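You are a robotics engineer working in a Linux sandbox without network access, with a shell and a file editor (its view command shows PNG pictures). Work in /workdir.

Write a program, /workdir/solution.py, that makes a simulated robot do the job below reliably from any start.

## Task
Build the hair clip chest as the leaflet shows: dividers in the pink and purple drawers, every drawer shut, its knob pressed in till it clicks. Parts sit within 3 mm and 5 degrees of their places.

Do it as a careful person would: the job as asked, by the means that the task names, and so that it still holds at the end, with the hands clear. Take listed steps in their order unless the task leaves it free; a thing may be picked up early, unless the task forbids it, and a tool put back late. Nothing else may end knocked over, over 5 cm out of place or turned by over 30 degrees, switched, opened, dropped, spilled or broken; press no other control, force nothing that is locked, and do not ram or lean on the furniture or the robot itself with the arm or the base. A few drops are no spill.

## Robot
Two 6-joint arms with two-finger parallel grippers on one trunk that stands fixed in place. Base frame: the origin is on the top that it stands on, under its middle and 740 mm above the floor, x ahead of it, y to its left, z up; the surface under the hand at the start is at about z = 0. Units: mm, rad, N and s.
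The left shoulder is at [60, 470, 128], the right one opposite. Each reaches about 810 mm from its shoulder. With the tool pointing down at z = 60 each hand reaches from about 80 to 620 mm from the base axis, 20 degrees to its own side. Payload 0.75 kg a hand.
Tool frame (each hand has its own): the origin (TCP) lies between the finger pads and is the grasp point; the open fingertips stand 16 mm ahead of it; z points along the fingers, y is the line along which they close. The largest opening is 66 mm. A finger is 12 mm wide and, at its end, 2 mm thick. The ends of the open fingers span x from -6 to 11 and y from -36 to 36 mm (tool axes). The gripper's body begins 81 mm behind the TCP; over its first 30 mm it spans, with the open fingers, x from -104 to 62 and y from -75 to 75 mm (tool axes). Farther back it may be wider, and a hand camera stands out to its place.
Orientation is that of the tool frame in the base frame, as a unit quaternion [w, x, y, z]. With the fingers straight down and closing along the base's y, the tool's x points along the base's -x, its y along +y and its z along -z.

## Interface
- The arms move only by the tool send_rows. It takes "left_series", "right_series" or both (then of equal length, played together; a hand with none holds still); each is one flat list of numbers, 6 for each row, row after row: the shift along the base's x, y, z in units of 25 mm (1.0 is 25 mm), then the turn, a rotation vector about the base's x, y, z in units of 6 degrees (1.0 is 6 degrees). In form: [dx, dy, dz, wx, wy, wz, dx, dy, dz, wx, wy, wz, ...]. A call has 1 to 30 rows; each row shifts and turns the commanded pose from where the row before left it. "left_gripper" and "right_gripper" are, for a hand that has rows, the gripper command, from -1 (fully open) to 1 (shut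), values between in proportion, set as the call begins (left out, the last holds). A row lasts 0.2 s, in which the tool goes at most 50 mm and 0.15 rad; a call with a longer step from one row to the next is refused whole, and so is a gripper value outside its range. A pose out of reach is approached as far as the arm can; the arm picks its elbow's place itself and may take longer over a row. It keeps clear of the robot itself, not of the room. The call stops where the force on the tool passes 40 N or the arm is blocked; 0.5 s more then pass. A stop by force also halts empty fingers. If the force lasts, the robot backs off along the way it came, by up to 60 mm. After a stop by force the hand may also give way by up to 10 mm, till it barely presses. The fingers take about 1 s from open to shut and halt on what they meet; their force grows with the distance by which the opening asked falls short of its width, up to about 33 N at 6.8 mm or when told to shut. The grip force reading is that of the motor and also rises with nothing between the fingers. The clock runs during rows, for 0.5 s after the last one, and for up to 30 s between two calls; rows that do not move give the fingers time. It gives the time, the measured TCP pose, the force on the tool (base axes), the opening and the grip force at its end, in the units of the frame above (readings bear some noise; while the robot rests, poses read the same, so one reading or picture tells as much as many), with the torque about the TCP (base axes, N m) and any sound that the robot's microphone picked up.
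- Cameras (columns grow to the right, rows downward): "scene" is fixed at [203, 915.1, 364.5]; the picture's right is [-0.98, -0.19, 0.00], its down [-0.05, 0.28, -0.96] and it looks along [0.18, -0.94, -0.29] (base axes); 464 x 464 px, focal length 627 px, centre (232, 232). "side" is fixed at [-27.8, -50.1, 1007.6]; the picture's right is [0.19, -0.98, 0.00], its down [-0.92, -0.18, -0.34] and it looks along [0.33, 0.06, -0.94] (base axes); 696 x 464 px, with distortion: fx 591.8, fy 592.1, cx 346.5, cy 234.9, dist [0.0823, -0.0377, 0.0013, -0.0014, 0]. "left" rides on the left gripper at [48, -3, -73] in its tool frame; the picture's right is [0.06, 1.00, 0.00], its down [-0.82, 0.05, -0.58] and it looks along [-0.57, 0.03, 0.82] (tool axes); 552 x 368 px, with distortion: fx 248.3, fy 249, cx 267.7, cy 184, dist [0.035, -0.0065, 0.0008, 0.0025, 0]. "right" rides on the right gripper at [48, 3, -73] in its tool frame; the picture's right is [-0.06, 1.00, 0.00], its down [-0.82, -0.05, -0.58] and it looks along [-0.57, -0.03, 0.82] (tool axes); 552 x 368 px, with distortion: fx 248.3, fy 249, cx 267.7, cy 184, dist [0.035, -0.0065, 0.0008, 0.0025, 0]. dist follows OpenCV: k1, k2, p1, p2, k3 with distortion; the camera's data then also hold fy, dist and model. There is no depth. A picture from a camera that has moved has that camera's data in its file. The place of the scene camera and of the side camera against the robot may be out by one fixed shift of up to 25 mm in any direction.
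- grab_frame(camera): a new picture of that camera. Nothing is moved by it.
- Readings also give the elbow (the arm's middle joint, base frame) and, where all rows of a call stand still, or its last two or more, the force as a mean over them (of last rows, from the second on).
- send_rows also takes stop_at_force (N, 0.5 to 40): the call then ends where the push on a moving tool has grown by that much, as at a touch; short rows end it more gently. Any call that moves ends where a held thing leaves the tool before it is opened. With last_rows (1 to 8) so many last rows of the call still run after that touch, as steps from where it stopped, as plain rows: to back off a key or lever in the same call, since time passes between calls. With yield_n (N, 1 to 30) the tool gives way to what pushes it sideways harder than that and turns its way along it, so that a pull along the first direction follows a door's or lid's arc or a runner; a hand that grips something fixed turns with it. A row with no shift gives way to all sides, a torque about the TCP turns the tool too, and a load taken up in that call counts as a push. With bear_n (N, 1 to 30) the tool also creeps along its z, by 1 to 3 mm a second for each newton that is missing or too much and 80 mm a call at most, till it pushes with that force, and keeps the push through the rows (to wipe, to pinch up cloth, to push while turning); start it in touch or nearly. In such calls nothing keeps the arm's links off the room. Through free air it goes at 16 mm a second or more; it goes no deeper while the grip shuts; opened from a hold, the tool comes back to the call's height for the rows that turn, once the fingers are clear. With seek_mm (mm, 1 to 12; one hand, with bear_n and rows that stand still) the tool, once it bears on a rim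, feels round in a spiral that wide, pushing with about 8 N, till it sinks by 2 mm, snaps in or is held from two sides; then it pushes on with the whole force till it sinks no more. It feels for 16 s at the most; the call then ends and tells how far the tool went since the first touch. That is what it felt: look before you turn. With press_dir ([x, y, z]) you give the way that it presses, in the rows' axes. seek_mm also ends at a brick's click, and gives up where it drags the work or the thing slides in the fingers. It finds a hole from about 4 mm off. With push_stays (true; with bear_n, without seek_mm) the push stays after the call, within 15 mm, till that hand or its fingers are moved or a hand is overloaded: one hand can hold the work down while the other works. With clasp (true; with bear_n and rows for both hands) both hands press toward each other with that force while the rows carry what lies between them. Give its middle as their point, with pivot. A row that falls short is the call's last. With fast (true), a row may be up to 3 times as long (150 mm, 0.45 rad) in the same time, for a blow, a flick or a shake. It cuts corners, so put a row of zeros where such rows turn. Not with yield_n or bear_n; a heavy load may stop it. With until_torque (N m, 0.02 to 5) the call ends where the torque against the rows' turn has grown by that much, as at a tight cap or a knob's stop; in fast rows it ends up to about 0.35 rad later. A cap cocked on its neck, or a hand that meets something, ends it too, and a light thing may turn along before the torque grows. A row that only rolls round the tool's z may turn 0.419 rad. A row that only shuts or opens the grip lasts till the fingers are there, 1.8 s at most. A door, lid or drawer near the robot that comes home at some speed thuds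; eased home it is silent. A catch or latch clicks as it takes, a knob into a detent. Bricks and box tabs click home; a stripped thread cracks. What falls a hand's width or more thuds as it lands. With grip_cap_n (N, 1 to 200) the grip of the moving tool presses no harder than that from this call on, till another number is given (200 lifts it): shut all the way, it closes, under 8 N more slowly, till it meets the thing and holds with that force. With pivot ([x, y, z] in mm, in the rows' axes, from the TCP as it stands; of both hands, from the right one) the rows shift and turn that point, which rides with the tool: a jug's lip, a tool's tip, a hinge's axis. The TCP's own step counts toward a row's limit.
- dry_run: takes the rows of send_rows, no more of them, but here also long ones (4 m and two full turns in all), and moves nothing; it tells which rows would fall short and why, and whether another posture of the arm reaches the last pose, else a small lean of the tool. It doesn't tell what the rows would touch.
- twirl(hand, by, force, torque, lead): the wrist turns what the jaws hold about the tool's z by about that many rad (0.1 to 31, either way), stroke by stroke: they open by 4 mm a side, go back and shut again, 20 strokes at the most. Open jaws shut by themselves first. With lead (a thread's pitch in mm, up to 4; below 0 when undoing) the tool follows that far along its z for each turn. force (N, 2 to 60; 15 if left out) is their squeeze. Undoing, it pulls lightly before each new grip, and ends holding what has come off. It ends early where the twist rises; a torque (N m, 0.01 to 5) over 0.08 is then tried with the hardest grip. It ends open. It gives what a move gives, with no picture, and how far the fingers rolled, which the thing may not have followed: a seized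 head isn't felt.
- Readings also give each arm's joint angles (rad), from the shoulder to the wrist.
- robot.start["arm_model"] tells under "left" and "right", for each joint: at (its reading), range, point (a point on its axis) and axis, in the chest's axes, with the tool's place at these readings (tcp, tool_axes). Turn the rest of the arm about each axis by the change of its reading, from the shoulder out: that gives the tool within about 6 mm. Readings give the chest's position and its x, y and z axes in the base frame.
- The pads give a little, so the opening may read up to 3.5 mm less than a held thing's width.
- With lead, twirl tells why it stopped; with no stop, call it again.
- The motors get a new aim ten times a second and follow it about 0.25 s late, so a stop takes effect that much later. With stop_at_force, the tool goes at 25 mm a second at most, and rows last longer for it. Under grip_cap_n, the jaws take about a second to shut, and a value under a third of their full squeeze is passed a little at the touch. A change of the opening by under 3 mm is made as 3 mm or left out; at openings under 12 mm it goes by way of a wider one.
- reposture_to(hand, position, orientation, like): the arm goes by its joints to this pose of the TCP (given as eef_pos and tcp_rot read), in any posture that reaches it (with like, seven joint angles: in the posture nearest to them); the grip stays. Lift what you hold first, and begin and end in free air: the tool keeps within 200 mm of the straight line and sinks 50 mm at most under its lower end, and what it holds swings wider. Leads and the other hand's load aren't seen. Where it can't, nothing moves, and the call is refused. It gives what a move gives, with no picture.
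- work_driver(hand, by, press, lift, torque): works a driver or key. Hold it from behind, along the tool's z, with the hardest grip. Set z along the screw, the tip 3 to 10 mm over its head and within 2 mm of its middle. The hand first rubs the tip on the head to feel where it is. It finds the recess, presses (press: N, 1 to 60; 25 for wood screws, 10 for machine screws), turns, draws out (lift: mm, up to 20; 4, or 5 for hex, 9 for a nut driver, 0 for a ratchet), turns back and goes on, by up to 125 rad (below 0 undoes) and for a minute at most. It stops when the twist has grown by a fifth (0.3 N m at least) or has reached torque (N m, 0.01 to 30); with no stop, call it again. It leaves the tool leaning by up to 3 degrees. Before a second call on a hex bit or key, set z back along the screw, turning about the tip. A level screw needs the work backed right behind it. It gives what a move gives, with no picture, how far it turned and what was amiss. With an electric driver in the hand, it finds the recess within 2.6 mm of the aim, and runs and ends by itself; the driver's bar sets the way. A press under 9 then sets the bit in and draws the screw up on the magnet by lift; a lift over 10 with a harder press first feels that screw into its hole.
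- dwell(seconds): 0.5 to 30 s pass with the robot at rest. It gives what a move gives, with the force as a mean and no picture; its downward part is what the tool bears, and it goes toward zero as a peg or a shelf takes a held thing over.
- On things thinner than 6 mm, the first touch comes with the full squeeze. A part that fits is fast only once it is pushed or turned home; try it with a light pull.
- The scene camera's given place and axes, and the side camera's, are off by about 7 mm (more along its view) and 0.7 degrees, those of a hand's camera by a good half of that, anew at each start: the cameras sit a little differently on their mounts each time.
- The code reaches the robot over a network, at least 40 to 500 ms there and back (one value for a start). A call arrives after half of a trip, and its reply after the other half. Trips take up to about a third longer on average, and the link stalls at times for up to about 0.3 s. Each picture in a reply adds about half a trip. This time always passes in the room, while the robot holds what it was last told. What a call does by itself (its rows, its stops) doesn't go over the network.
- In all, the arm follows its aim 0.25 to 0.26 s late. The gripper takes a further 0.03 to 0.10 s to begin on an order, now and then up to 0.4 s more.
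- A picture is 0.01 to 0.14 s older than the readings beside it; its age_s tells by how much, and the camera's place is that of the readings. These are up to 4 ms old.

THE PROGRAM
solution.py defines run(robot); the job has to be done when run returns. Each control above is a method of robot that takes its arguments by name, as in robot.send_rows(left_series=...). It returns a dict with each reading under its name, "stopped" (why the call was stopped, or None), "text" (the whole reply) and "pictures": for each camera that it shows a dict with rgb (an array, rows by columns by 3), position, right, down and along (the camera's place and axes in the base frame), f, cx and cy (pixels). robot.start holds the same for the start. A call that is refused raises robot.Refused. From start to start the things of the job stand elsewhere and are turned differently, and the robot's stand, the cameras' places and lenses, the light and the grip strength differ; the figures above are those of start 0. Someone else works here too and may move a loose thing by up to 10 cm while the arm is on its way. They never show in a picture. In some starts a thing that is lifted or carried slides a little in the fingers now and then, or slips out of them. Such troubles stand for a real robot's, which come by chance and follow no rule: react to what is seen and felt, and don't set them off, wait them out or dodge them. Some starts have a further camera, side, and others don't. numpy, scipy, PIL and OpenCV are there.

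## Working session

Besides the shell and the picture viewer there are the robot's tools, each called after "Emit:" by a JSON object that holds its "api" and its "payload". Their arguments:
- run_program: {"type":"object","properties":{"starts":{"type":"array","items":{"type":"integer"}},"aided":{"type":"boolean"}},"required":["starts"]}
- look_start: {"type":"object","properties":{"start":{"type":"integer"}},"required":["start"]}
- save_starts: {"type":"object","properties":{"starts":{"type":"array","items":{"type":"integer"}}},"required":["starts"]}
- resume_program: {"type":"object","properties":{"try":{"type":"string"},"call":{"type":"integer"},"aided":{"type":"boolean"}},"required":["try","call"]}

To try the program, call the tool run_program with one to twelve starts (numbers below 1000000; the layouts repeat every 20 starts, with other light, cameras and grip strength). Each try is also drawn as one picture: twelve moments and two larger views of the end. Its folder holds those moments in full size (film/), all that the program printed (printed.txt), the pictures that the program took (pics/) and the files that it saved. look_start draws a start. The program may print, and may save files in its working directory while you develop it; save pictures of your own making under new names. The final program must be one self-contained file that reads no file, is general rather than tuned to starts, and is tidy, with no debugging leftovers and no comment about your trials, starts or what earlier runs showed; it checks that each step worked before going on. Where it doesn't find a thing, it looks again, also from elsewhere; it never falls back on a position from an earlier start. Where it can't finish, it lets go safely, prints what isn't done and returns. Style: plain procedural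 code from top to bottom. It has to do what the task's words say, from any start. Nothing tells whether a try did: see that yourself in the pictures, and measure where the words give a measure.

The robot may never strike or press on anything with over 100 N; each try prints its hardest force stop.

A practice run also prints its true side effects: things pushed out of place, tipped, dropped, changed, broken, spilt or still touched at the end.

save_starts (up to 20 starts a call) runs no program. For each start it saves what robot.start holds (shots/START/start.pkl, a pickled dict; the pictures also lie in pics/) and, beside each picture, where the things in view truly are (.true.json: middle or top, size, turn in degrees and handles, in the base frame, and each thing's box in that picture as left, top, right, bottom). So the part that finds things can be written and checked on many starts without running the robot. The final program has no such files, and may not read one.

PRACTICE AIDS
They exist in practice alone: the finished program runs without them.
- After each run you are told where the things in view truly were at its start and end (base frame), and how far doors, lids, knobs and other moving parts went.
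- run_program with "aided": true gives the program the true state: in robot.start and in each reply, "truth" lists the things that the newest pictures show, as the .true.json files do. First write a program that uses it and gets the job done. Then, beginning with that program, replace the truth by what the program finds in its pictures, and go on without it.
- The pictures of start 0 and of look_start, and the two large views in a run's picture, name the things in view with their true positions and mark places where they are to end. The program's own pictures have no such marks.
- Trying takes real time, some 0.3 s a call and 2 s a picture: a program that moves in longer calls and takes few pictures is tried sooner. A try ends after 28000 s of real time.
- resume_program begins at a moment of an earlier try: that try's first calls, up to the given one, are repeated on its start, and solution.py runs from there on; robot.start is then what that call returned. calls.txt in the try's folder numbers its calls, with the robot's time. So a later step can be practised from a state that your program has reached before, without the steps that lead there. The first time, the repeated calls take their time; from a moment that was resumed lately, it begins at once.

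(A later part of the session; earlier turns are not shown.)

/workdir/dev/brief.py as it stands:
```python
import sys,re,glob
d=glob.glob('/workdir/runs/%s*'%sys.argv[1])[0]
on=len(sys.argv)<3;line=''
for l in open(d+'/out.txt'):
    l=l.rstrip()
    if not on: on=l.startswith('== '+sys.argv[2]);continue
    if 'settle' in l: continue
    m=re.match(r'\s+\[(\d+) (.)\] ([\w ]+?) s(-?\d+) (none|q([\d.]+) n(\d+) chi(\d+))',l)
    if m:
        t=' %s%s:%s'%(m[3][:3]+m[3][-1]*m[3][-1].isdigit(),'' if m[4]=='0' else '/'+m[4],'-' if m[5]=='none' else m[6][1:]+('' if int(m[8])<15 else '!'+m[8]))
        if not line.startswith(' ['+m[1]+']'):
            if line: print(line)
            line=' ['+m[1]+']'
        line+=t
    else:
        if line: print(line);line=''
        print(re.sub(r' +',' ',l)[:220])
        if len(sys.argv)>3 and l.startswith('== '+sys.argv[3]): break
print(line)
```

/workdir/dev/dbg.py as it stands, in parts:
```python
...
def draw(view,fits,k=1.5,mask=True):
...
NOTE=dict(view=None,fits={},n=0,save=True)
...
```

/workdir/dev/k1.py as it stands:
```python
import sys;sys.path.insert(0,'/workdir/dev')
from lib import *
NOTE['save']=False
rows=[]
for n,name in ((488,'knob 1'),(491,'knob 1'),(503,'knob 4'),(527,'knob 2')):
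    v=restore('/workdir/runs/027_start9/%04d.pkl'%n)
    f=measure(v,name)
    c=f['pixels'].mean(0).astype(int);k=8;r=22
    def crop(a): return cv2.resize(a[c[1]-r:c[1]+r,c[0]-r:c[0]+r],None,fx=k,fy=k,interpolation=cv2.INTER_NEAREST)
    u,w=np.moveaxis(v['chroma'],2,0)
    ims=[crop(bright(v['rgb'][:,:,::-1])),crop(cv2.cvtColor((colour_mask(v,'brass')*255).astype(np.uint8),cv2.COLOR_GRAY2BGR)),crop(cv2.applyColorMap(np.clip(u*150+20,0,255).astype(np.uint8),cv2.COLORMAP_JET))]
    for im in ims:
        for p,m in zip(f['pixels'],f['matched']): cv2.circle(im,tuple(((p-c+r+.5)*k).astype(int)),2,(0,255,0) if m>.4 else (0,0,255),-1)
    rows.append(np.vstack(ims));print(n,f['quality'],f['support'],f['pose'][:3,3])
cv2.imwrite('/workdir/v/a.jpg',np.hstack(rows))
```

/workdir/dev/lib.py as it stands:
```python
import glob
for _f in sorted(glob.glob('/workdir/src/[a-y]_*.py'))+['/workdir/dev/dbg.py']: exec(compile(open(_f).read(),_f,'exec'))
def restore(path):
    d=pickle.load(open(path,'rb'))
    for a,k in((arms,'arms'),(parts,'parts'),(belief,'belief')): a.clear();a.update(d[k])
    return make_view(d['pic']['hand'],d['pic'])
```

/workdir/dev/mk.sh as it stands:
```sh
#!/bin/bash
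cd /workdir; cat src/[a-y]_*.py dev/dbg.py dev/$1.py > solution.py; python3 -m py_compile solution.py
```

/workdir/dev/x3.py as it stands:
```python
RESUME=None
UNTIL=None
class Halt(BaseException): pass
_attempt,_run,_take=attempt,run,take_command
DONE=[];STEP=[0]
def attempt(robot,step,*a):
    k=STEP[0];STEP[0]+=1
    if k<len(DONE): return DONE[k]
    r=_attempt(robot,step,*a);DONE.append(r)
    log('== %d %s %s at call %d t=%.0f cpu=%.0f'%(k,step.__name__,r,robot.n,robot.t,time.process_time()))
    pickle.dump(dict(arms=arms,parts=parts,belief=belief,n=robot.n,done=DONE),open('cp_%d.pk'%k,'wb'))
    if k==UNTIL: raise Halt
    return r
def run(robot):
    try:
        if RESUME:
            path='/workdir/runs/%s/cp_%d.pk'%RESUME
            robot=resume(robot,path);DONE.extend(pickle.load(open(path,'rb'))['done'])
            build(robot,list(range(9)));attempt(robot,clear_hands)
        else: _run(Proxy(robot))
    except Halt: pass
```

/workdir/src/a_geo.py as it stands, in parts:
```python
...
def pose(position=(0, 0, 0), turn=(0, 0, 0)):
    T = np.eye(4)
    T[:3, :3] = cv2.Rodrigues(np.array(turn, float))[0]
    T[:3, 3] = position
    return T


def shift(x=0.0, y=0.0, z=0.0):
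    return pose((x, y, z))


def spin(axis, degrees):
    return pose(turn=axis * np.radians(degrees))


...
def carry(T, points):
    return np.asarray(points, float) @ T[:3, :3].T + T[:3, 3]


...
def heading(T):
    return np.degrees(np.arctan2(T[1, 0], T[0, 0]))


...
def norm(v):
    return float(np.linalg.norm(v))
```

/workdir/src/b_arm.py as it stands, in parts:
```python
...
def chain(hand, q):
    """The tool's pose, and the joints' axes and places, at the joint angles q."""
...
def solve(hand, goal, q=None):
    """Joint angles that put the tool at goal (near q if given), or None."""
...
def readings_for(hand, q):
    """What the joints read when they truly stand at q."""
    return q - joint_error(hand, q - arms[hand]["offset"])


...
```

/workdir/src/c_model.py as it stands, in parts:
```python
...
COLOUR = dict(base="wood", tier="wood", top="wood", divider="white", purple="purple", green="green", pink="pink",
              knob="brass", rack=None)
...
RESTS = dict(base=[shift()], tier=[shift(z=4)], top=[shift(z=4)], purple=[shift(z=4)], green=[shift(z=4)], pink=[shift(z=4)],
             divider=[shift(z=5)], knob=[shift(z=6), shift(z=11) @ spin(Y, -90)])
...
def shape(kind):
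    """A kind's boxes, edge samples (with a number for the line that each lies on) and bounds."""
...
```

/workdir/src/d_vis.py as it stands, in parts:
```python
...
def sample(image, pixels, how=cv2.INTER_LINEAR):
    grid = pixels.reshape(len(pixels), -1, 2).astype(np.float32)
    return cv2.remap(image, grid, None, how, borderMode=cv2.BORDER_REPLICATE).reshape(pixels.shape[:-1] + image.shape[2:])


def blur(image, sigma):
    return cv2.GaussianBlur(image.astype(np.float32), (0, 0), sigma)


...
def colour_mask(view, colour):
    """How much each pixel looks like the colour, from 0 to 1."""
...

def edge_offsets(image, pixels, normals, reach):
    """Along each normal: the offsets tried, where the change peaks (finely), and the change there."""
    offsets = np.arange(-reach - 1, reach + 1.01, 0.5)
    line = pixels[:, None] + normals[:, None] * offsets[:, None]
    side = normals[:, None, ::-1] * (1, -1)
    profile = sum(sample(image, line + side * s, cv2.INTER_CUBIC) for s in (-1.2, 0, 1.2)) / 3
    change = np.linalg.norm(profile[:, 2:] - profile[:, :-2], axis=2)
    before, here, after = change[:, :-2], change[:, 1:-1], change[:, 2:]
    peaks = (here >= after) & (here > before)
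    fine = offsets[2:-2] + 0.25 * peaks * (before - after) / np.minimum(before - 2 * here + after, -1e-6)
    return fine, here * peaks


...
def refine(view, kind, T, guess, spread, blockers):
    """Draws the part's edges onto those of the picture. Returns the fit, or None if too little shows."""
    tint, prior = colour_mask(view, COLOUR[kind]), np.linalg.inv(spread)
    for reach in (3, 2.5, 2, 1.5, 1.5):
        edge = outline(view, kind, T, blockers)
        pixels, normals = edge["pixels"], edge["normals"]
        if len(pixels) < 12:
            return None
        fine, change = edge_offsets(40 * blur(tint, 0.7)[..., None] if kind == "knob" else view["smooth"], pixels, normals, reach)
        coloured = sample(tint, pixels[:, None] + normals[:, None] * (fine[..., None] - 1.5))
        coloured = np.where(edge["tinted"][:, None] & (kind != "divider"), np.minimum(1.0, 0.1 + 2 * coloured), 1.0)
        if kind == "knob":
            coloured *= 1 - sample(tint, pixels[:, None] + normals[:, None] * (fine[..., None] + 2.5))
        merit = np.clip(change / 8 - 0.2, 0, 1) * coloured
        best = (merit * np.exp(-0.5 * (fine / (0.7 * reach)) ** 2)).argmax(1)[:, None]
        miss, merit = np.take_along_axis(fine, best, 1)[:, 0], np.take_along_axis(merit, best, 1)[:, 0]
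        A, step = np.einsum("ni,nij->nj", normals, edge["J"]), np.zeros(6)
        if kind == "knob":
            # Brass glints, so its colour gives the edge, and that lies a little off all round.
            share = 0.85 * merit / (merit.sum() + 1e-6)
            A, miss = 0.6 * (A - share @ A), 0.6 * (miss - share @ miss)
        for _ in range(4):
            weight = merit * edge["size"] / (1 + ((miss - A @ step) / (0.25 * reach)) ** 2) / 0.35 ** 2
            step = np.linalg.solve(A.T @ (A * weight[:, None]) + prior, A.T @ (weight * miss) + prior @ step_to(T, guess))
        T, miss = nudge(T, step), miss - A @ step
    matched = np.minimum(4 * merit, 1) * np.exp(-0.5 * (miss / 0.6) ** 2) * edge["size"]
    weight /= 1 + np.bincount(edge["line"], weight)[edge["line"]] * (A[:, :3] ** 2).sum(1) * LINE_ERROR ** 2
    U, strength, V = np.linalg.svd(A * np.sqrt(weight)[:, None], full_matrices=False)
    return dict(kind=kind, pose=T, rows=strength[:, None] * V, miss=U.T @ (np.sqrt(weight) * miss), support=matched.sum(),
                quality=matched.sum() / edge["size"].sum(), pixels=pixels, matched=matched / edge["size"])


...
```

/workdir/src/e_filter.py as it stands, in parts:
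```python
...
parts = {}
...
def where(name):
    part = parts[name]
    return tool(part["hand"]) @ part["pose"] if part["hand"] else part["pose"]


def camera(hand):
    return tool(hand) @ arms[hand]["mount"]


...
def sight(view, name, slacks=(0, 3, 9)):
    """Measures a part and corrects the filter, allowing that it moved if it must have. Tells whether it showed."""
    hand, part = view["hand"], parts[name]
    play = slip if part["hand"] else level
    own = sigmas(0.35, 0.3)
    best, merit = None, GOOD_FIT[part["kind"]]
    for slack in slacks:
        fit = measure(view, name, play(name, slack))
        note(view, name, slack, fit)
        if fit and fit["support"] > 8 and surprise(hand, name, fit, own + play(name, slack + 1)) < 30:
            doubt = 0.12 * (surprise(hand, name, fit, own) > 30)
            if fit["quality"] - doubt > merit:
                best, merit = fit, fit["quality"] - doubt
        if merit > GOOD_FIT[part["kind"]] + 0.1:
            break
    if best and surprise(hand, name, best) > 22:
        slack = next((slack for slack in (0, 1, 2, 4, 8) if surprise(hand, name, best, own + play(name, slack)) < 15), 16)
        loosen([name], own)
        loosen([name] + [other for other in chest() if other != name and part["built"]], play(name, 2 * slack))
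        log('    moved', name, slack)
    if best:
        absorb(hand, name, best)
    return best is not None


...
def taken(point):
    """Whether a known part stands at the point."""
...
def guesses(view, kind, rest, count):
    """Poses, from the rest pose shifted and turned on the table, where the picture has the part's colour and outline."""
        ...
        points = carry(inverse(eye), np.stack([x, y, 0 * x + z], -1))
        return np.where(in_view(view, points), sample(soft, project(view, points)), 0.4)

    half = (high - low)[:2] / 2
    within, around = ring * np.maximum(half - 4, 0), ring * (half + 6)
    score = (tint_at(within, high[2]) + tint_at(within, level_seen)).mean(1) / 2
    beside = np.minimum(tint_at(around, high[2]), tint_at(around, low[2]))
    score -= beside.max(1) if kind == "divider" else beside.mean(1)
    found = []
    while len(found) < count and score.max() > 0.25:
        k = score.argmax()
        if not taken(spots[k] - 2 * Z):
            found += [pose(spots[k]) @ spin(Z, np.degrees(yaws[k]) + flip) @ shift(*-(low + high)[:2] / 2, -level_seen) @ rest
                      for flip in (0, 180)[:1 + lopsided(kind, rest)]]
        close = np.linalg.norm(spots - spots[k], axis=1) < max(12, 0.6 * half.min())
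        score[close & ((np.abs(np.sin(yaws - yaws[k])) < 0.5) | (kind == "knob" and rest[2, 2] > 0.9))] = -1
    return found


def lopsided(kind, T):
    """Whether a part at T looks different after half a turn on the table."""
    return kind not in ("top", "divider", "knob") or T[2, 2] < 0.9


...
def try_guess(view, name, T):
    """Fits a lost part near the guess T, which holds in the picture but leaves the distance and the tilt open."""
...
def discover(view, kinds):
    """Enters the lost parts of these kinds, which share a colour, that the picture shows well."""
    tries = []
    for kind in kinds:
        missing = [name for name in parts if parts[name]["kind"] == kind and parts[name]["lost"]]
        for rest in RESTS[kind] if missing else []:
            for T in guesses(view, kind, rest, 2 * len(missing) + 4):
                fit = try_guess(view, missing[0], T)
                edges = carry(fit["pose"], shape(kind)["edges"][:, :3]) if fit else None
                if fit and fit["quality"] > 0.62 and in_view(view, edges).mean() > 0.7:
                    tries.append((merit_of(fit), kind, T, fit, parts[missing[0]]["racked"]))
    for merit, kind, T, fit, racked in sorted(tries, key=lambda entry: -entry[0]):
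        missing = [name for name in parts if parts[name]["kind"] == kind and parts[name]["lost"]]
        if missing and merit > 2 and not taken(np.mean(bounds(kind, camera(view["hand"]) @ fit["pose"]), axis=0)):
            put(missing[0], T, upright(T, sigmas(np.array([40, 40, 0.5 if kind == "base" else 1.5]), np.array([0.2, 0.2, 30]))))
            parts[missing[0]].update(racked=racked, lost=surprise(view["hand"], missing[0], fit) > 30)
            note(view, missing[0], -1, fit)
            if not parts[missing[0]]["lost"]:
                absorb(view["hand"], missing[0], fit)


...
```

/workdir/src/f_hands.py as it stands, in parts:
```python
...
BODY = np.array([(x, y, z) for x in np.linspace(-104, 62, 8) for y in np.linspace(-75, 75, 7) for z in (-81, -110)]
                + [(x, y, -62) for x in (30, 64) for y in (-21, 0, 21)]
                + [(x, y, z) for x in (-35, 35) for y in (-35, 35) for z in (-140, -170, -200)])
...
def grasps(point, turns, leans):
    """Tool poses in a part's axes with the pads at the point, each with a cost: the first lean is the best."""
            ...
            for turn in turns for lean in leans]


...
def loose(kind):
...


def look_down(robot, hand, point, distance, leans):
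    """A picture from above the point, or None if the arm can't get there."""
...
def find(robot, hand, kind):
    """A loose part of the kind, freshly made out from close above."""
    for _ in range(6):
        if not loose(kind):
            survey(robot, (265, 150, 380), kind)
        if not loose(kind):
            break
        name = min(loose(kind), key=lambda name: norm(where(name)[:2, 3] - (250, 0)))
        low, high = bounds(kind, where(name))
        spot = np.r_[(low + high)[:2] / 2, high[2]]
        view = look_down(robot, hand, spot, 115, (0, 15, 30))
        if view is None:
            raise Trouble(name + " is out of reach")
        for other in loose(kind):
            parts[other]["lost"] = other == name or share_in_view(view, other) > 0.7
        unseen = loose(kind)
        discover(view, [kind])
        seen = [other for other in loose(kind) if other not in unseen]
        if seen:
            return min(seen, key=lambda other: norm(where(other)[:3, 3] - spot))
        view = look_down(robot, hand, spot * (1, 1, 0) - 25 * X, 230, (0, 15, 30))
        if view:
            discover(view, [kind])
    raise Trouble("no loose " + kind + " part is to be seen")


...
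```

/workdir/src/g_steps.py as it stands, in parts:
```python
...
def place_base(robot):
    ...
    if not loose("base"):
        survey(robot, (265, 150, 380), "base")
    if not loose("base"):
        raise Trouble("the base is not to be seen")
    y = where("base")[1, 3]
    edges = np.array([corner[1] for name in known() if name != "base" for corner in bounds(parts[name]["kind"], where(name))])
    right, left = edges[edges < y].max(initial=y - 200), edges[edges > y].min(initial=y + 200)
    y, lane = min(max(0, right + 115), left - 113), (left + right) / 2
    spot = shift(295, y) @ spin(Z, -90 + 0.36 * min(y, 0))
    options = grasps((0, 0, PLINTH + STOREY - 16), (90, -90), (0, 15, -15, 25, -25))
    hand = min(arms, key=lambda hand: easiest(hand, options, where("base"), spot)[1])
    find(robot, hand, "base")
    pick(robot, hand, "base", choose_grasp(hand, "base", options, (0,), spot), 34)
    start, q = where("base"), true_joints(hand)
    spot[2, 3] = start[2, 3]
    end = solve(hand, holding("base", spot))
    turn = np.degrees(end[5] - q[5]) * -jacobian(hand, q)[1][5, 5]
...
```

View /workdir/v/a.jpg

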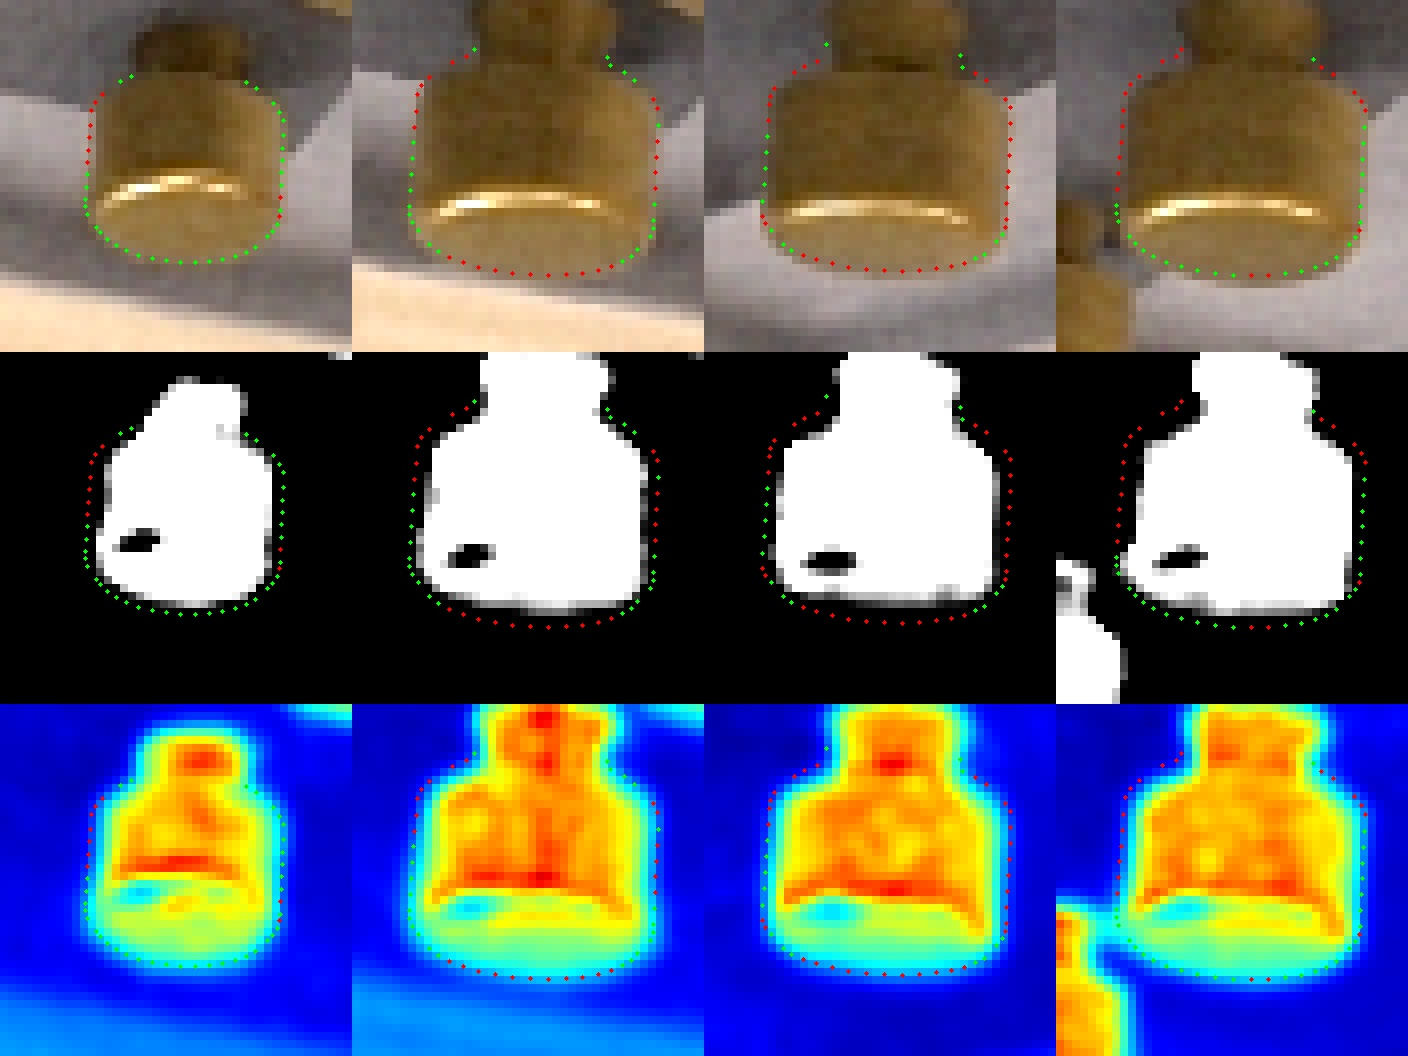

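```bash
cd /workdir && python3 - <<'E'
import re
p='src/d_vis.py';s=open(p).read()
s=s.replace('''    tint, prior = colour_mask(view, COLOUR[kind]), np.linalg.inv(spread)
    for reach in (3, 2.5, 2, 1.5, 1.5):''','''    tint, prior = colour_mask(view, COLOUR[kind]), np.linalg.inv(spread)
    image, inset = (60 * np.minimum(view["chroma"][..., :1], 0.85), 3) if kind == "knob" else (view["smooth"], 1.5)
    for reach in (3, 2.5, 2, 1.5, 1.5):''')
s=s.replace('''edge_offsets(40 * blur(tint, 0.7)[..., None] if kind == "knob" else view["smooth"], pixels, normals, reach)
        coloured = sample(tint, pixels[:, None] + normals[:, None] * (fine[..., None] - 1.5))''','''edge_offsets(image, pixels, normals, reach)
        coloured = sample(tint, pixels[:, None] + normals[:, None] * (fine[..., None] - inset))''')
open(p,'w').write(s)
p='src/e_filter.py';s=open(p).read()
s=s.replace('fit["support"] > 8 and','fit["support"] > (3 if part["kind"] == "knob" else 8) and')
open(p,'w').write(s)
E
python3 dev/k1.py; cat > dev/k2.py <<'E'
import sys;sys.path.insert(0,'/workdir/dev')
from lib import *
NOTE['save']=False
ims=[]
for n in map(int,sys.argv[2:]):
    v=restore('/workdir/runs/%s/%04d.pkl'%(sys.argv[1],n))
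    for k in parts:
        if parts[k]['kind']=='knob' and not parts[k]['built']: parts[k]['lost']=True
    F=[]
    for rest in RESTS['knob']:
        for T in guesses(v,'knob',rest,10):
            f=try_guess(v,'knob 1',T)
            if f and f['quality']>.5: 
                W=camera(v['hand'])@f['pose'];print(n,'lying' if T[2,2]<.9 else 'up','q%.2f n%.1f'%(f['quality'],f['support']),carry(W,(0,0,12)),W[:3,2],T[:3,2]);F.append(f)
    ims.append(draw(v,F,3))
cv2.imwrite('/workdir/v/b.jpg',np.vstack([i[:600,400:1500] for i in ims]))
E
python3 dev/k2.py 027_start9 485 533
```

```text
488 0.8783914604985106 9.890589107311527 [ -0.9  -62.45 156.76]
491 0.9198822082879615 13.123876114919431 [ -4.14 -42.55 125.2 ]
503 0.9395523178255492 13.56497129947324 [  0.93 -37.65 125.37]
527 0.9267734623086787 13.24252313384571 [ -0.87 -42.9  125.28]
485 up q0.93 n10.0 [281.28 192.88  17.87] [-0. -0.  1.] [0. 0. 1.]
485 up q0.90 n8.6 [319.2  192.92  17.86] [-0. -0.  1.] [0. 0. 1.]
485 up q0.90 n8.7 [319.03 233.13  17.79] [-0. -0.  1.] [0. 0. 1.]
485 up q0.51 n5.0 [288.8  315.7   17.99] [-0. -0.  1.] [0. 0. 1.]
485 up q0.61 n5.2 [319.25 311.94  17.96] [ 0. -0.  1.] [0. 0. 1.]
485 up q0.92 n6.6 [318.88 272.87  17.84] [-0. -0.  1.] [0. 0. 1.]
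485 lying q0.52 n5.5 [323.85 191.91  11.02] [-0.32  0.95  0.  ] [-0.35  0.94  0.  ]
533 up q0.95 n10.4 [281.81 192.91  17.84] [-0. -0.  1.] [0. 0. 1.]
533 up q0.90 n8.8 [319.77 192.87  17.83] [-0. -0.  1.] [0. 0. 1.]
533 up q0.90 n8.9 [319.53 233.11  17.84] [-0. -0.  1.] [0. 0. 1.]
533 up q0.60 n6.1 [289.28 315.32  18.01] [-0.  0.  1.] [0. 0. 1.]
533 up q0.58 n4.9 [319.98 312.04  18.03] [0. 0. 1.] [0. 0. 1.]
533 up q0.93 n6.4 [319.14 273.13  17.83] [-0.  0.  1.] [0. 0. 1.]
533 up q0.51 n5.1 [289.82 316.6   17.21] [-0. -0.  1.] [0. 0. 1.]
533 up q0.51 n4.4 [321.64 314.47  17.32] [-0. -0.  1.] [0. 0. 1.]
533 lying q0.96 n11.1 [293.26 323.24  11.07] [-0.42 -0.91  0.  ] [-0.53 -0.85  0.  ]
```

View /workdir/v/b.jpg

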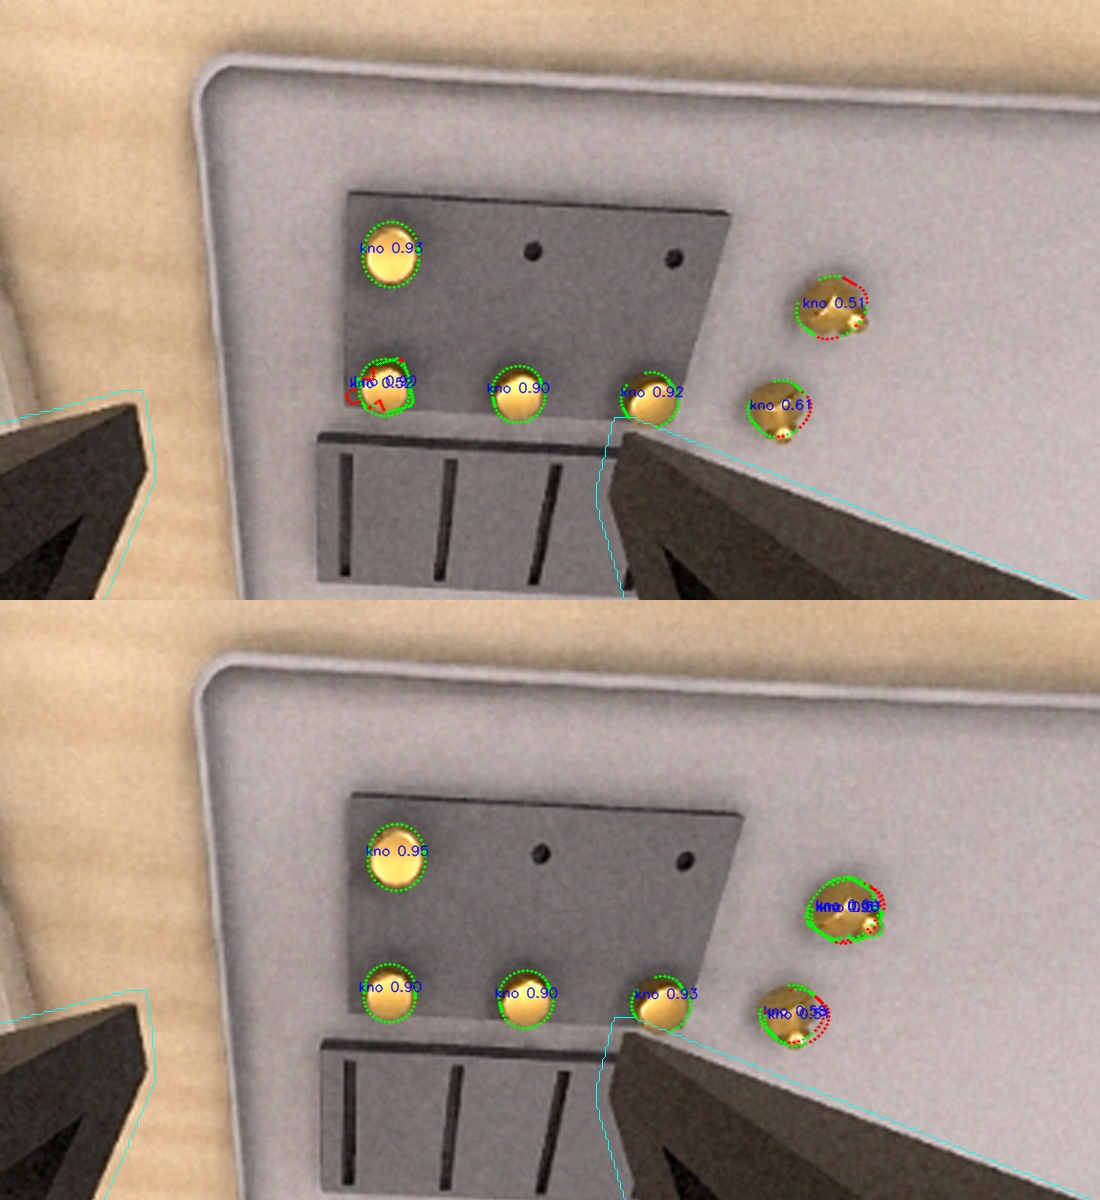

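```bash
cd /workdir && python3 - <<'E'
p='src/e_filter.py';s=open(p).read()
s=s.replace('''    found = []
    while len(found) < count and score.max() > 0.25:
        k = score.argmax()
        if not taken(spots[k] - 2 * Z):
            found += [pose(spots[k]) @ spin(Z, np.degrees(yaws[k]) + flip) @ shift(*-(low + high)[:2] / 2, -level_seen) @ rest
                      for flip in (0, 180)[:1 + lopsided(kind, rest)]]
        close = np.linalg.norm(spots - spots[k], axis=1) < max(12, 0.6 * half.min())
        score[close & ((np.abs(np.sin(yaws - yaws[k])) < 0.5) | (kind == "knob" and rest[2, 2] > 0.9))] = -1
    return found


def lopsided(kind, T):
    """Whether a part at T looks different after half a turn on the table."""
    return kind not in ("top", "divider", "knob") or T[2, 2] < 0.9
''','''    if kind == "knob":
        flips = range(0, 360, 30 if rest[2, 2] < 0.9 else 360)
    else:
        flips = (0,) if kind in ("top", "divider") else (0, 180)
    found = []
    while len(found) < count * len(flips) and score.max() > 0.25:
        k = score.argmax()
        if not taken(spots[k] - 2 * Z):
            found += [pose(spots[k]) @ spin(Z, np.degrees(yaws[k]) + flip) @ shift(*-(low + high)[:2] / 2, -level_seen) @ rest
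                      for flip in flips]
        close = np.linalg.norm(spots - spots[k], axis=1) < max(14, 0.6 * half.min())
        score[close & ((np.abs(np.sin(yaws - yaws[k])) < 0.5) | (kind == "knob"))] = -1
    return found
''')
s=s.replace('guesses(view, kind, rest, 2 * len(missing) + 4)','guesses(view, kind, rest, len(missing) + 2 + 2 * (kind in ("top", "divider")))')
open(p,'w').write(s)
p='src/f_hands.py';s=open(p).read()
s=s.replace('''    for _ in range(6):
        if not loose(kind):
            survey''','''    for tries in range(6):
        if not loose(kind):
            survey''')
s=s.replace('''        view = look_down(robot, hand, spot, 115, (0, 15, 30))''','''        distance = max(115, 0.9 * norm(shape(kind)["high"][:2]) * 2) * (1 + 0.1 * tries)
        view = look_down(robot, hand, spot - 0.15 * distance * X, distance, (0, 15, 30))''')
open(p,'w').write(s)
E
time python3 dev/k2.py 027_start9 485 533 497| grep -v "q0.[56]"
```

```text
485 up q0.93 n10.0 [281.28 192.88  17.87] [-0. -0.  1.] [0. 0. 1.]
485 up q0.90 n8.6 [319.2  192.92  17.86] [-0. -0.  1.] [0. 0. 1.]
485 up q0.90 n8.7 [319.03 233.13  17.79] [-0. -0.  1.] [0. 0. 1.]
485 up q0.92 n6.6 [318.88 272.87  17.84] [-0. -0.  1.] [0. 0. 1.]
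485 lying q0.91 n10.7 [292.63 323.12  11.04] [-0.35 -0.94  0.  ] [-0.18 -0.98  0.  ]
485 lying q0.87 n10.0 [292.92 323.16  10.87] [-0.46 -0.89  0.  ] [-0.65 -0.76  0.  ]
485 lying q0.92 n9.9 [325.56 317.87  11.06] [-0.87 -0.5   0.  ] [-0.84 -0.54  0.  ]
485 lying q0.78 n6.0 [325.74 276.47  11.18] [-1.   0.1  0. ] [-0.99  0.1   0.  ]
485 lying q0.76 n5.8 [325.68 277.82  11.24] [-0.92 -0.38  0.  ] [-0.91 -0.41  0.  ]
533 up q0.95 n10.4 [281.81 192.91  17.84] [-0. -0.  1.] [0. 0. 1.]
533 up q0.90 n8.8 [319.77 192.87  17.83] [-0. -0.  1.] [0. 0. 1.]
533 up q0.90 n8.9 [319.53 233.11  17.84] [-0. -0.  1.] [0. 0. 1.]
533 up q0.93 n6.4 [319.14 273.13  17.83] [-0.  0.  1.] [0. 0. 1.]
533 lying q0.96 n11.1 [293.26 323.24  11.07] [-0.42 -0.91  0.  ] [-0.53 -0.85  0.  ]
533 lying q0.78 n9.5 [292.98 323.53  11.01] [-0.28 -0.96  0.  ] [-0.03 -1.    0.  ]
533 lying q0.92 n10.1 [326.05 317.93  11.09] [-0.86 -0.51  0.  ] [-0.8 -0.6  0. ]
533 lying q0.74 n8.1 [326.08 317.41  11.37] [-0.93 -0.35  0.  ] [-0.99 -0.12  0.  ]
533 lying q0.85 n6.3 [326.29 277.11  11.16] [-1.   -0.02  0.  ] [-1.   -0.05  0.  ]
533 lying q0.75 n5.7 [325.81 278.61  11.25] [-0.86 -0.51  0.  ] [-0.84 -0.54  0.  ]
497 up q0.95 n12.1 [281.29 192.92  18.03] [ 0. -0.  1.] [0. 0. 1.]
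497 up q0.94 n10.4 [319.78 192.97  17.83] [-0. -0.  1.] [0. 0. 1.]
497 up q0.93 n10.4 [319.58 233.26  17.85] [-0. -0.  1.] [0. 0. 1.]
497 up q0.91 n10.5 [319.36 273.37  17.81] [-0. -0.  1.] [0. 0. 1.]
497 lying q0.92 n12.9 [292.85 323.3   10.92] [-0.36 -0.93  0.  ] [-0.15 -0.99  0.  ]
497 lying q0.90 n13.1 [293.02 323.29  10.79] [-0.43 -0.9   0.  ] [-0.62 -0.78  0.  ]
497 lying q0.93 n11.6 [325.95 318.21  10.73] [-0.86 -0.51  0.  ] [-0.74 -0.67  0.  ]
497 lying q0.87 n10.9 [325.95 318.03  11.09] [-0.89 -0.46  0.  ] [-0.98 -0.21  0.  ]
real	0m10.278s
user	0m9.083s
sys	0m0.866s
```

```bash
cd /workdir && sed -i "s/^RESUME=.*/RESUME=('027_start9',27)/; s/        if RESUME:/        if robot.start['t']>1:/" dev/x3.py && dev/mk.sh x3
```

```text
(no output)
```

Emit:
{"api": "resume_program", "payload": {"try": "027_start9", "call": 476}}

```text
start 9: the program crashed; ended at 1183 s after 114 calls; force stops 0; side effects: dc top is still touched; dc knob3 is still touched; picture: runs/028_start9/film.png
truly, at the start (base frame, mm): clip chest base middle [368.0, 22.0, 32.0], turned 36.0 degrees; chest tier middle [305.0, 405.0, 27.0], turned -1.0 degrees; chest tier middle [439.0, 385.0, 27.0], turned -90.0 degrees; chest top middle [454.0, 228.0, 22.0], turned -90.0 degrees; purple chest drawer middle [422.0, -247.0, 21.0], turned -85.0 degrees; white drawer divider middle [366.0, 283.0, 19.0], turned 0.0 degrees; purple chest drawer middle [295.0, -171.0, 21.0], turned -85.0 degrees; white drawer divider middle [366.0, 248.0, 19.0], turned 0.0 degrees; green chest drawer middle [309.0, -343.0, 21.0], turned -85.0 degrees; green chest drawer middle [414.0, -161.0, 21.0], turned -85.0 degrees; pink chest drawer middle [302.0, -257.0, 21.0], turned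 -85.0 degrees; white drawer divider middle [366.0, 213.0, 19.0], turned 0.0 degrees; pink chest drawer middle [429.0, -332.0, 21.0], turned -85.0 degrees; white drawer divider middle [366.0, 178.0, 19.0], turned 0.0 degrees; drawer knob middle [321.0, 314.0, 12.0], turned 32.0 degrees; drawer knob middle [289.0, 320.0, 12.0], turned 68.0 degrees
truly, at the end (base frame, mm): clip chest base middle [285.0, -4.0, 32.0], turned -89.0 degrees; chest tier middle [284.0, -4.0, 119.0], turned -89.0 degrees; chest tier middle [285.0, -4.0, 80.0], turned -89.0 degrees; chest top middle [284.0, -4.0, 153.0], turned 91.0 degrees; purple chest drawer middle [281.0, -36.0, 39.0], turned -89.0 degrees; white drawer divider middle [285.0, -36.0, 118.0], turned -89.0 degrees; purple chest drawer middle [282.0, 27.0, 39.0], turned -89.0 degrees; white drawer divider middle [283.0, 26.0, 118.0], turned -89.0 degrees; green chest drawer middle [283.0, -35.0, 78.0], turned -89.0 degrees; green chest drawer middle [282.0, 28.0, 78.0], turned -89.0 degrees; pink chest drawer middle [281.0, 27.0, 117.0], turned -89.0 degrees; white drawer divider middle [284.0, -36.0, 40.0], turned 91.0 degrees; pink chest drawer middle [282.0, -36.0, 117.0], turned -89.0 degrees; white drawer divider middle [285.0, 27.0, 40.0], turned -89.0 degrees; drawer knob middle [322.0, 315.0, 12.0], turned 120.0 degrees; drawer knob middle [288.0, 321.0, 12.0], turned 157.0 degrees
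Trouble: the arm fell short
Trouble: the arm fell short
Trouble: the arm fell short
Trouble: knob 4 is not where it was
Trouble: the arm fell short
Traceback (most recent call last):
  File "solution.py", line 1728, in run
    build(robot,list(range(9)));attempt(robot,clear_hands)
    ~~~~~^^^^^^^^^^^^^^^^^^^^^^
  File "solution.py", line 1608, in build
    attempt(robot, check_knob, attempt(robot, put_knob, drawer, storey), drawer)
                               ~~~~~~~^^^^^^^^^^^^^^^^^^^^^^^^^^^^^^^^^
  File "solution.py", line 1718, in attempt
    r=_attempt(robot,step,*a);DONE.append(r)
  File "solution.py", line 1579, in attempt
    return step(robot, *arguments)
  File "solution.py", line 1541, in put_knob
    move(robot, hand, holding(name, at(18)))
    ~~~~^^^^^^^^^^^^^^^^^^^^^^^^^^^^^^^^^^^^
  File "solution.py", line 288, in move
    return drive(robot, hand, [readings_for(hand, q) for q in line(hand, true_joints(hand), goals, pace)])
  File "solution.py", line 240, in drive
    reply = send(robot, hand, commands + [commands[-1]] * 2 + [path[-1] + middle])
  File "solution.py", line 224, in send
    reply = send_rows(robot, hand, series)
  File "solution.py", line 207, in send_rows
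    raise Trouble(reply["stopped"] or "the arm fell short")
<run_path>.Trouble: the arm fell short
```

```bash
cd /workdir && python3 dev/brief.py 028_start9 | cut -c1-330 | head -120
```

```text
 [479] top:.89
 held [ 8.66 0.17 0.76 0. 0. -0.02] [2.2, 3.3, 21.6]
 [485] kno1/-1:.91 kno3/-1:.93 kno4/-1:.92 kno5/-1:.90 kno6/-1:.70
 [488] kno3:.81
 [491] kno3:.90
 pick miss knob 3 [-0.44 0.39 0.38 0.06 -0.33 0.13]
 TEXT 498 left hand out of reach, approached as far as the arm can: row 5 (row 5: the arm would meet the robot's body; short by 14.0 mm and 0.0 rad)
TROUBLE the arm fell short
 TEXT 500 left hand out of reach, approached as far as the arm can: row 1 (row 1: the arm would meet the robot's body; short by 11.0 mm and 0.017 rad)
 [510] kno1/-1:.93 kno2/-1:.93 kno3/-1:.93 kno4/-1:.92 kno5/-1:.91 kno6/-1:.83
 [513] kno5:.92
 [516] kno5:.92
 pick miss knob 5 [ 0.28 0.59 -0.58 -0.17 -0.07 0.13]
 TEXT 525 left hand out of reach, approached as far as the arm can: row 5 (row 5: the arm would meet the robot's body; short by 17.0 mm and 0.0 rad)
TROUBLE the arm fell short
 TEXT 527 left hand out of reach, approached as far as the arm can: row 1 (row 1: the arm would meet the robot's body; short by 9.0 mm and 0.017 rad)
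 [537] kno1/-1:.90 kno2/-1:.92 kno3/-1:.91 kno4/-1:.92 kno5/-1:.93 kno6/-1:.90
 [539] kno4:.80
 [542] kno4:.86
 pick miss knob 4 [ 0.27 0.11 -0.03 0.04 0.27 0.26]
 TEXT 551 left hand out of reach, approached as far as the arm can: row 5 (row 5: the arm would meet the robot's body; short by 15.0 mm and 0.0 rad)
TROUBLE the arm fell short
 TEXT 553 left hand out of reach, approached as far as the arm can: row 3 (row 3: the arm would meet the robot's body; short by 6.0 mm and 0.0 rad)
 [563] kno4/-1:.92 kno6/-1:.91
 [566] kno4:- kno4/3:- kno4/9:.03
TROUBLE knob 4 is not where it was
 [571] kno1/-1:.90 kno2/-1:.91 kno3/-1:.75 kno4/-1:.92 kno5/-1:.85 kno6/-1:.85
 [573] kno2:.88
 [576] kno2:.90
 pick miss knob 2 [ 0.92 0.33 -0.23 -0.2 -0.08 0.05]
 TEXT 587 left hand out of reach, approached as far as the arm can: row 5 (row 5: the arm would meet the robot's body; short by 18.0 mm and 0.0 rad)
TROUBLE the arm fell short
 TEXT 589 left hand out of reach, approached as far as the arm can: row 2 (row 2: the arm would meet the robot's body; short by 5.0 mm and 0.0 rad)
```

```bash
cd /workdir && sed -n '20,32p' runs/028_start9/calls.txt | cut -c1-400; cat > dev/k3.py <<'E'
import sys;sys.path.insert(0,'/workdir/dev')
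from lib import *
v=restore('/workdir/runs/028_start9/0491.pkl')
print(where('base')[:3,3],heading(where('base')))
for lean in (45,52):
  G=grasps((0,0,16),(0,),(lean,))[0][0]
  for dr in ('purple 2','purple 1'):
    T=where(dr)@shift(0,-47-18,17)@spin(X,90)@spin(Z,-70)@shift(z=-.7)@G
    for dy in (100,80,60,40,20,0):
        q=readings_for('left',solve('left',shift(y=dy)@T));R=chain('left',q)[0]
        p=carry(R,BODY);r=np.linalg.norm(p[:,:2],axis=1);k=r.argmin();lo=np.where(p[:,2]<120,r,999);j=lo.argmin()
        print(lean,dr,dy,R[:3,3],'min r %.0f'%r[k],p[k],BODY[k],'low %.0f'%lo[j],p[j])
E
python3 dev/k3.py
```

```text
20 52.9 s grab_frame
21 57.5 s send_rows
22 57.7 s grab_frame
23 59.4 s send_rows
24 61.6 s send_rows
25 61.7 s grab_frame
26 63.9 s send_rows
27 65.2 s send_rows
28 66.4 s send_rows
29 67.7 s send_rows
30 68.9 s send_rows
31 70.3 s send_rows
32 72.0 s send_rows
[292.26  -1.21   0.87] -89.45332430177184
45 purple 2 100 [193.7   65.19  46.4 ] min r 38 [38.44  1.87 67.07] [-104.   75. -110.] low 38 [38.44  1.87 67.07]
45 purple 2 80 [193.38  45.34  46.27] min r 40 [39.52  5.64 59.12] [-104.   50. -110.] low 40 [39.52  5.64 59.12]
45 purple 2 60 [193.07  25.51  46.13] min r 42 [40.57  9.42 51.19] [-104.   25. -110.] low 42 [40.57  9.42 51.19]
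45 purple 2 40 [192.76   5.68  45.98] min r 27 [ 21.59  15.38 160.25] [ -35.   35. -200.] low 42 [ 40.27 -10.55  50.98]
45 purple 2 20 [192.46 -14.14  45.82] min r 22 [ 21.23  -4.66 160.03] [ -35.   35. -200.] low 42 [41.28 -6.77 43.07]
45 purple 2 0 [192.15 -33.96  45.65] min r 32 [ 20.88 -24.7  159.8 ] [ -35.   35. -200.] low 42 [42.25 -2.98 35.17]
45 purple 1 100 [194.53 127.43  46.46] min r 75 [39.03 64.58 66.68] [-104.   75. -110.] low 75 [39.03 64.58 66.68]
45 purple 1 80 [194.21 107.57  46.35] min r 59 [38.73 44.62 66.48] [-104.   75. -110.] low 59 [38.73 44.62 66.48]
45 purple 1 60 [193.89  87.72  46.23] min r 46 [38.45 24.66 66.27] [-104.   75. -110.] low 46 [38.45 24.66 66.27]
45 purple 1 40 [193.57  67.87  46.11] min r 38 [38.17  4.69 66.06] [-104.   75. -110.] low 38 [38.17  4.69 66.06]
45 purple 1 20 [193.26  48.03  45.98] min r 40 [39.3   8.47 58.14] [-104.   50. -110.] low 40 [39.3   8.47 58.14]
45 purple 1 0 [192.95  28.2   45.84] min r 41 [ 39.02 -11.5   57.93] [-104.   50. -110.] low 41 [ 39.02 -11.5   57.93]
52 purple 2 100 [194.79  66.34  46.77] min r 42 [40.57  9.   85.09] [-104.   75. -110.] low 42 [40.57  9.   85.09]
52 purple 2 80 [194.47  46.47  46.62] min r 42 [ 40.27 -10.99  84.87] [-104.   75. -110.] low 42 [ 40.27 -10.99  84.87]
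52 purple 2 60 [194.15  26.6   46.47] min r 42 [41.37 -7.25 76.92] [-104.   50. -110.] low 42 [41.37 -7.25 76.92]
52 purple 2 40 [193.84   6.73  46.31] min r 43 [42.44 -3.5  68.98] [-104.   25. -110.] low 43 [42.44 -3.5  68.98]
52 purple 2 20 [193.53 -13.13  46.14] min r 37 [ 37.28   2.21 179.56] [ -35.   35. -200.] low 43 [43.48  0.24 61.05]
52 purple 2 0 [193.22 -32.98  45.96] min r 41 [ 36.92 -17.84 179.34] [ -35.   35. -200.] low 45 [44.49  4.   53.14]
52 purple 1 100 [195.66 128.69  46.87] min r 83 [41.16 71.75 84.68] [-104.   75. -110.] low 83 [41.16 71.75 84.68]
52 purple 1 80 [195.32 108.8   46.75] min r 66 [40.85 51.77 84.5 ] [-104.   75. -110.] low 66 [40.85 51.77 84.5 ]
52 purple 1 60 [194.99  88.91  46.62] min r 52 [40.53 31.78 84.3 ] [-104.   75. -110.] low 52 [40.53 31.78 84.3 ]
52 purple 1 40 [194.67  69.03  46.48] min r 42 [40.23 11.79 84.09] [-104.   75. -110.] low 42 [40.23 11.79 84.09]
52 purple 1 20 [194.35  49.16  46.34] min r 41 [39.93 -8.2  83.88] [-104.   75. -110.] low 41 [39.93 -8.2  83.88]
52 purple 1 0 [194.03  29.29  46.18] min r 41 [41.08 -4.44 75.96] [-104.   50. -110.] low 41 [41.08 -4.44 75.96]
```

```bash
cd /workdir && sed -i 's/spot = shift(295, y)/spot = shift(318, y)/' src/g_steps.py && dev/mk.sh x3
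```

```text
(no output)
```

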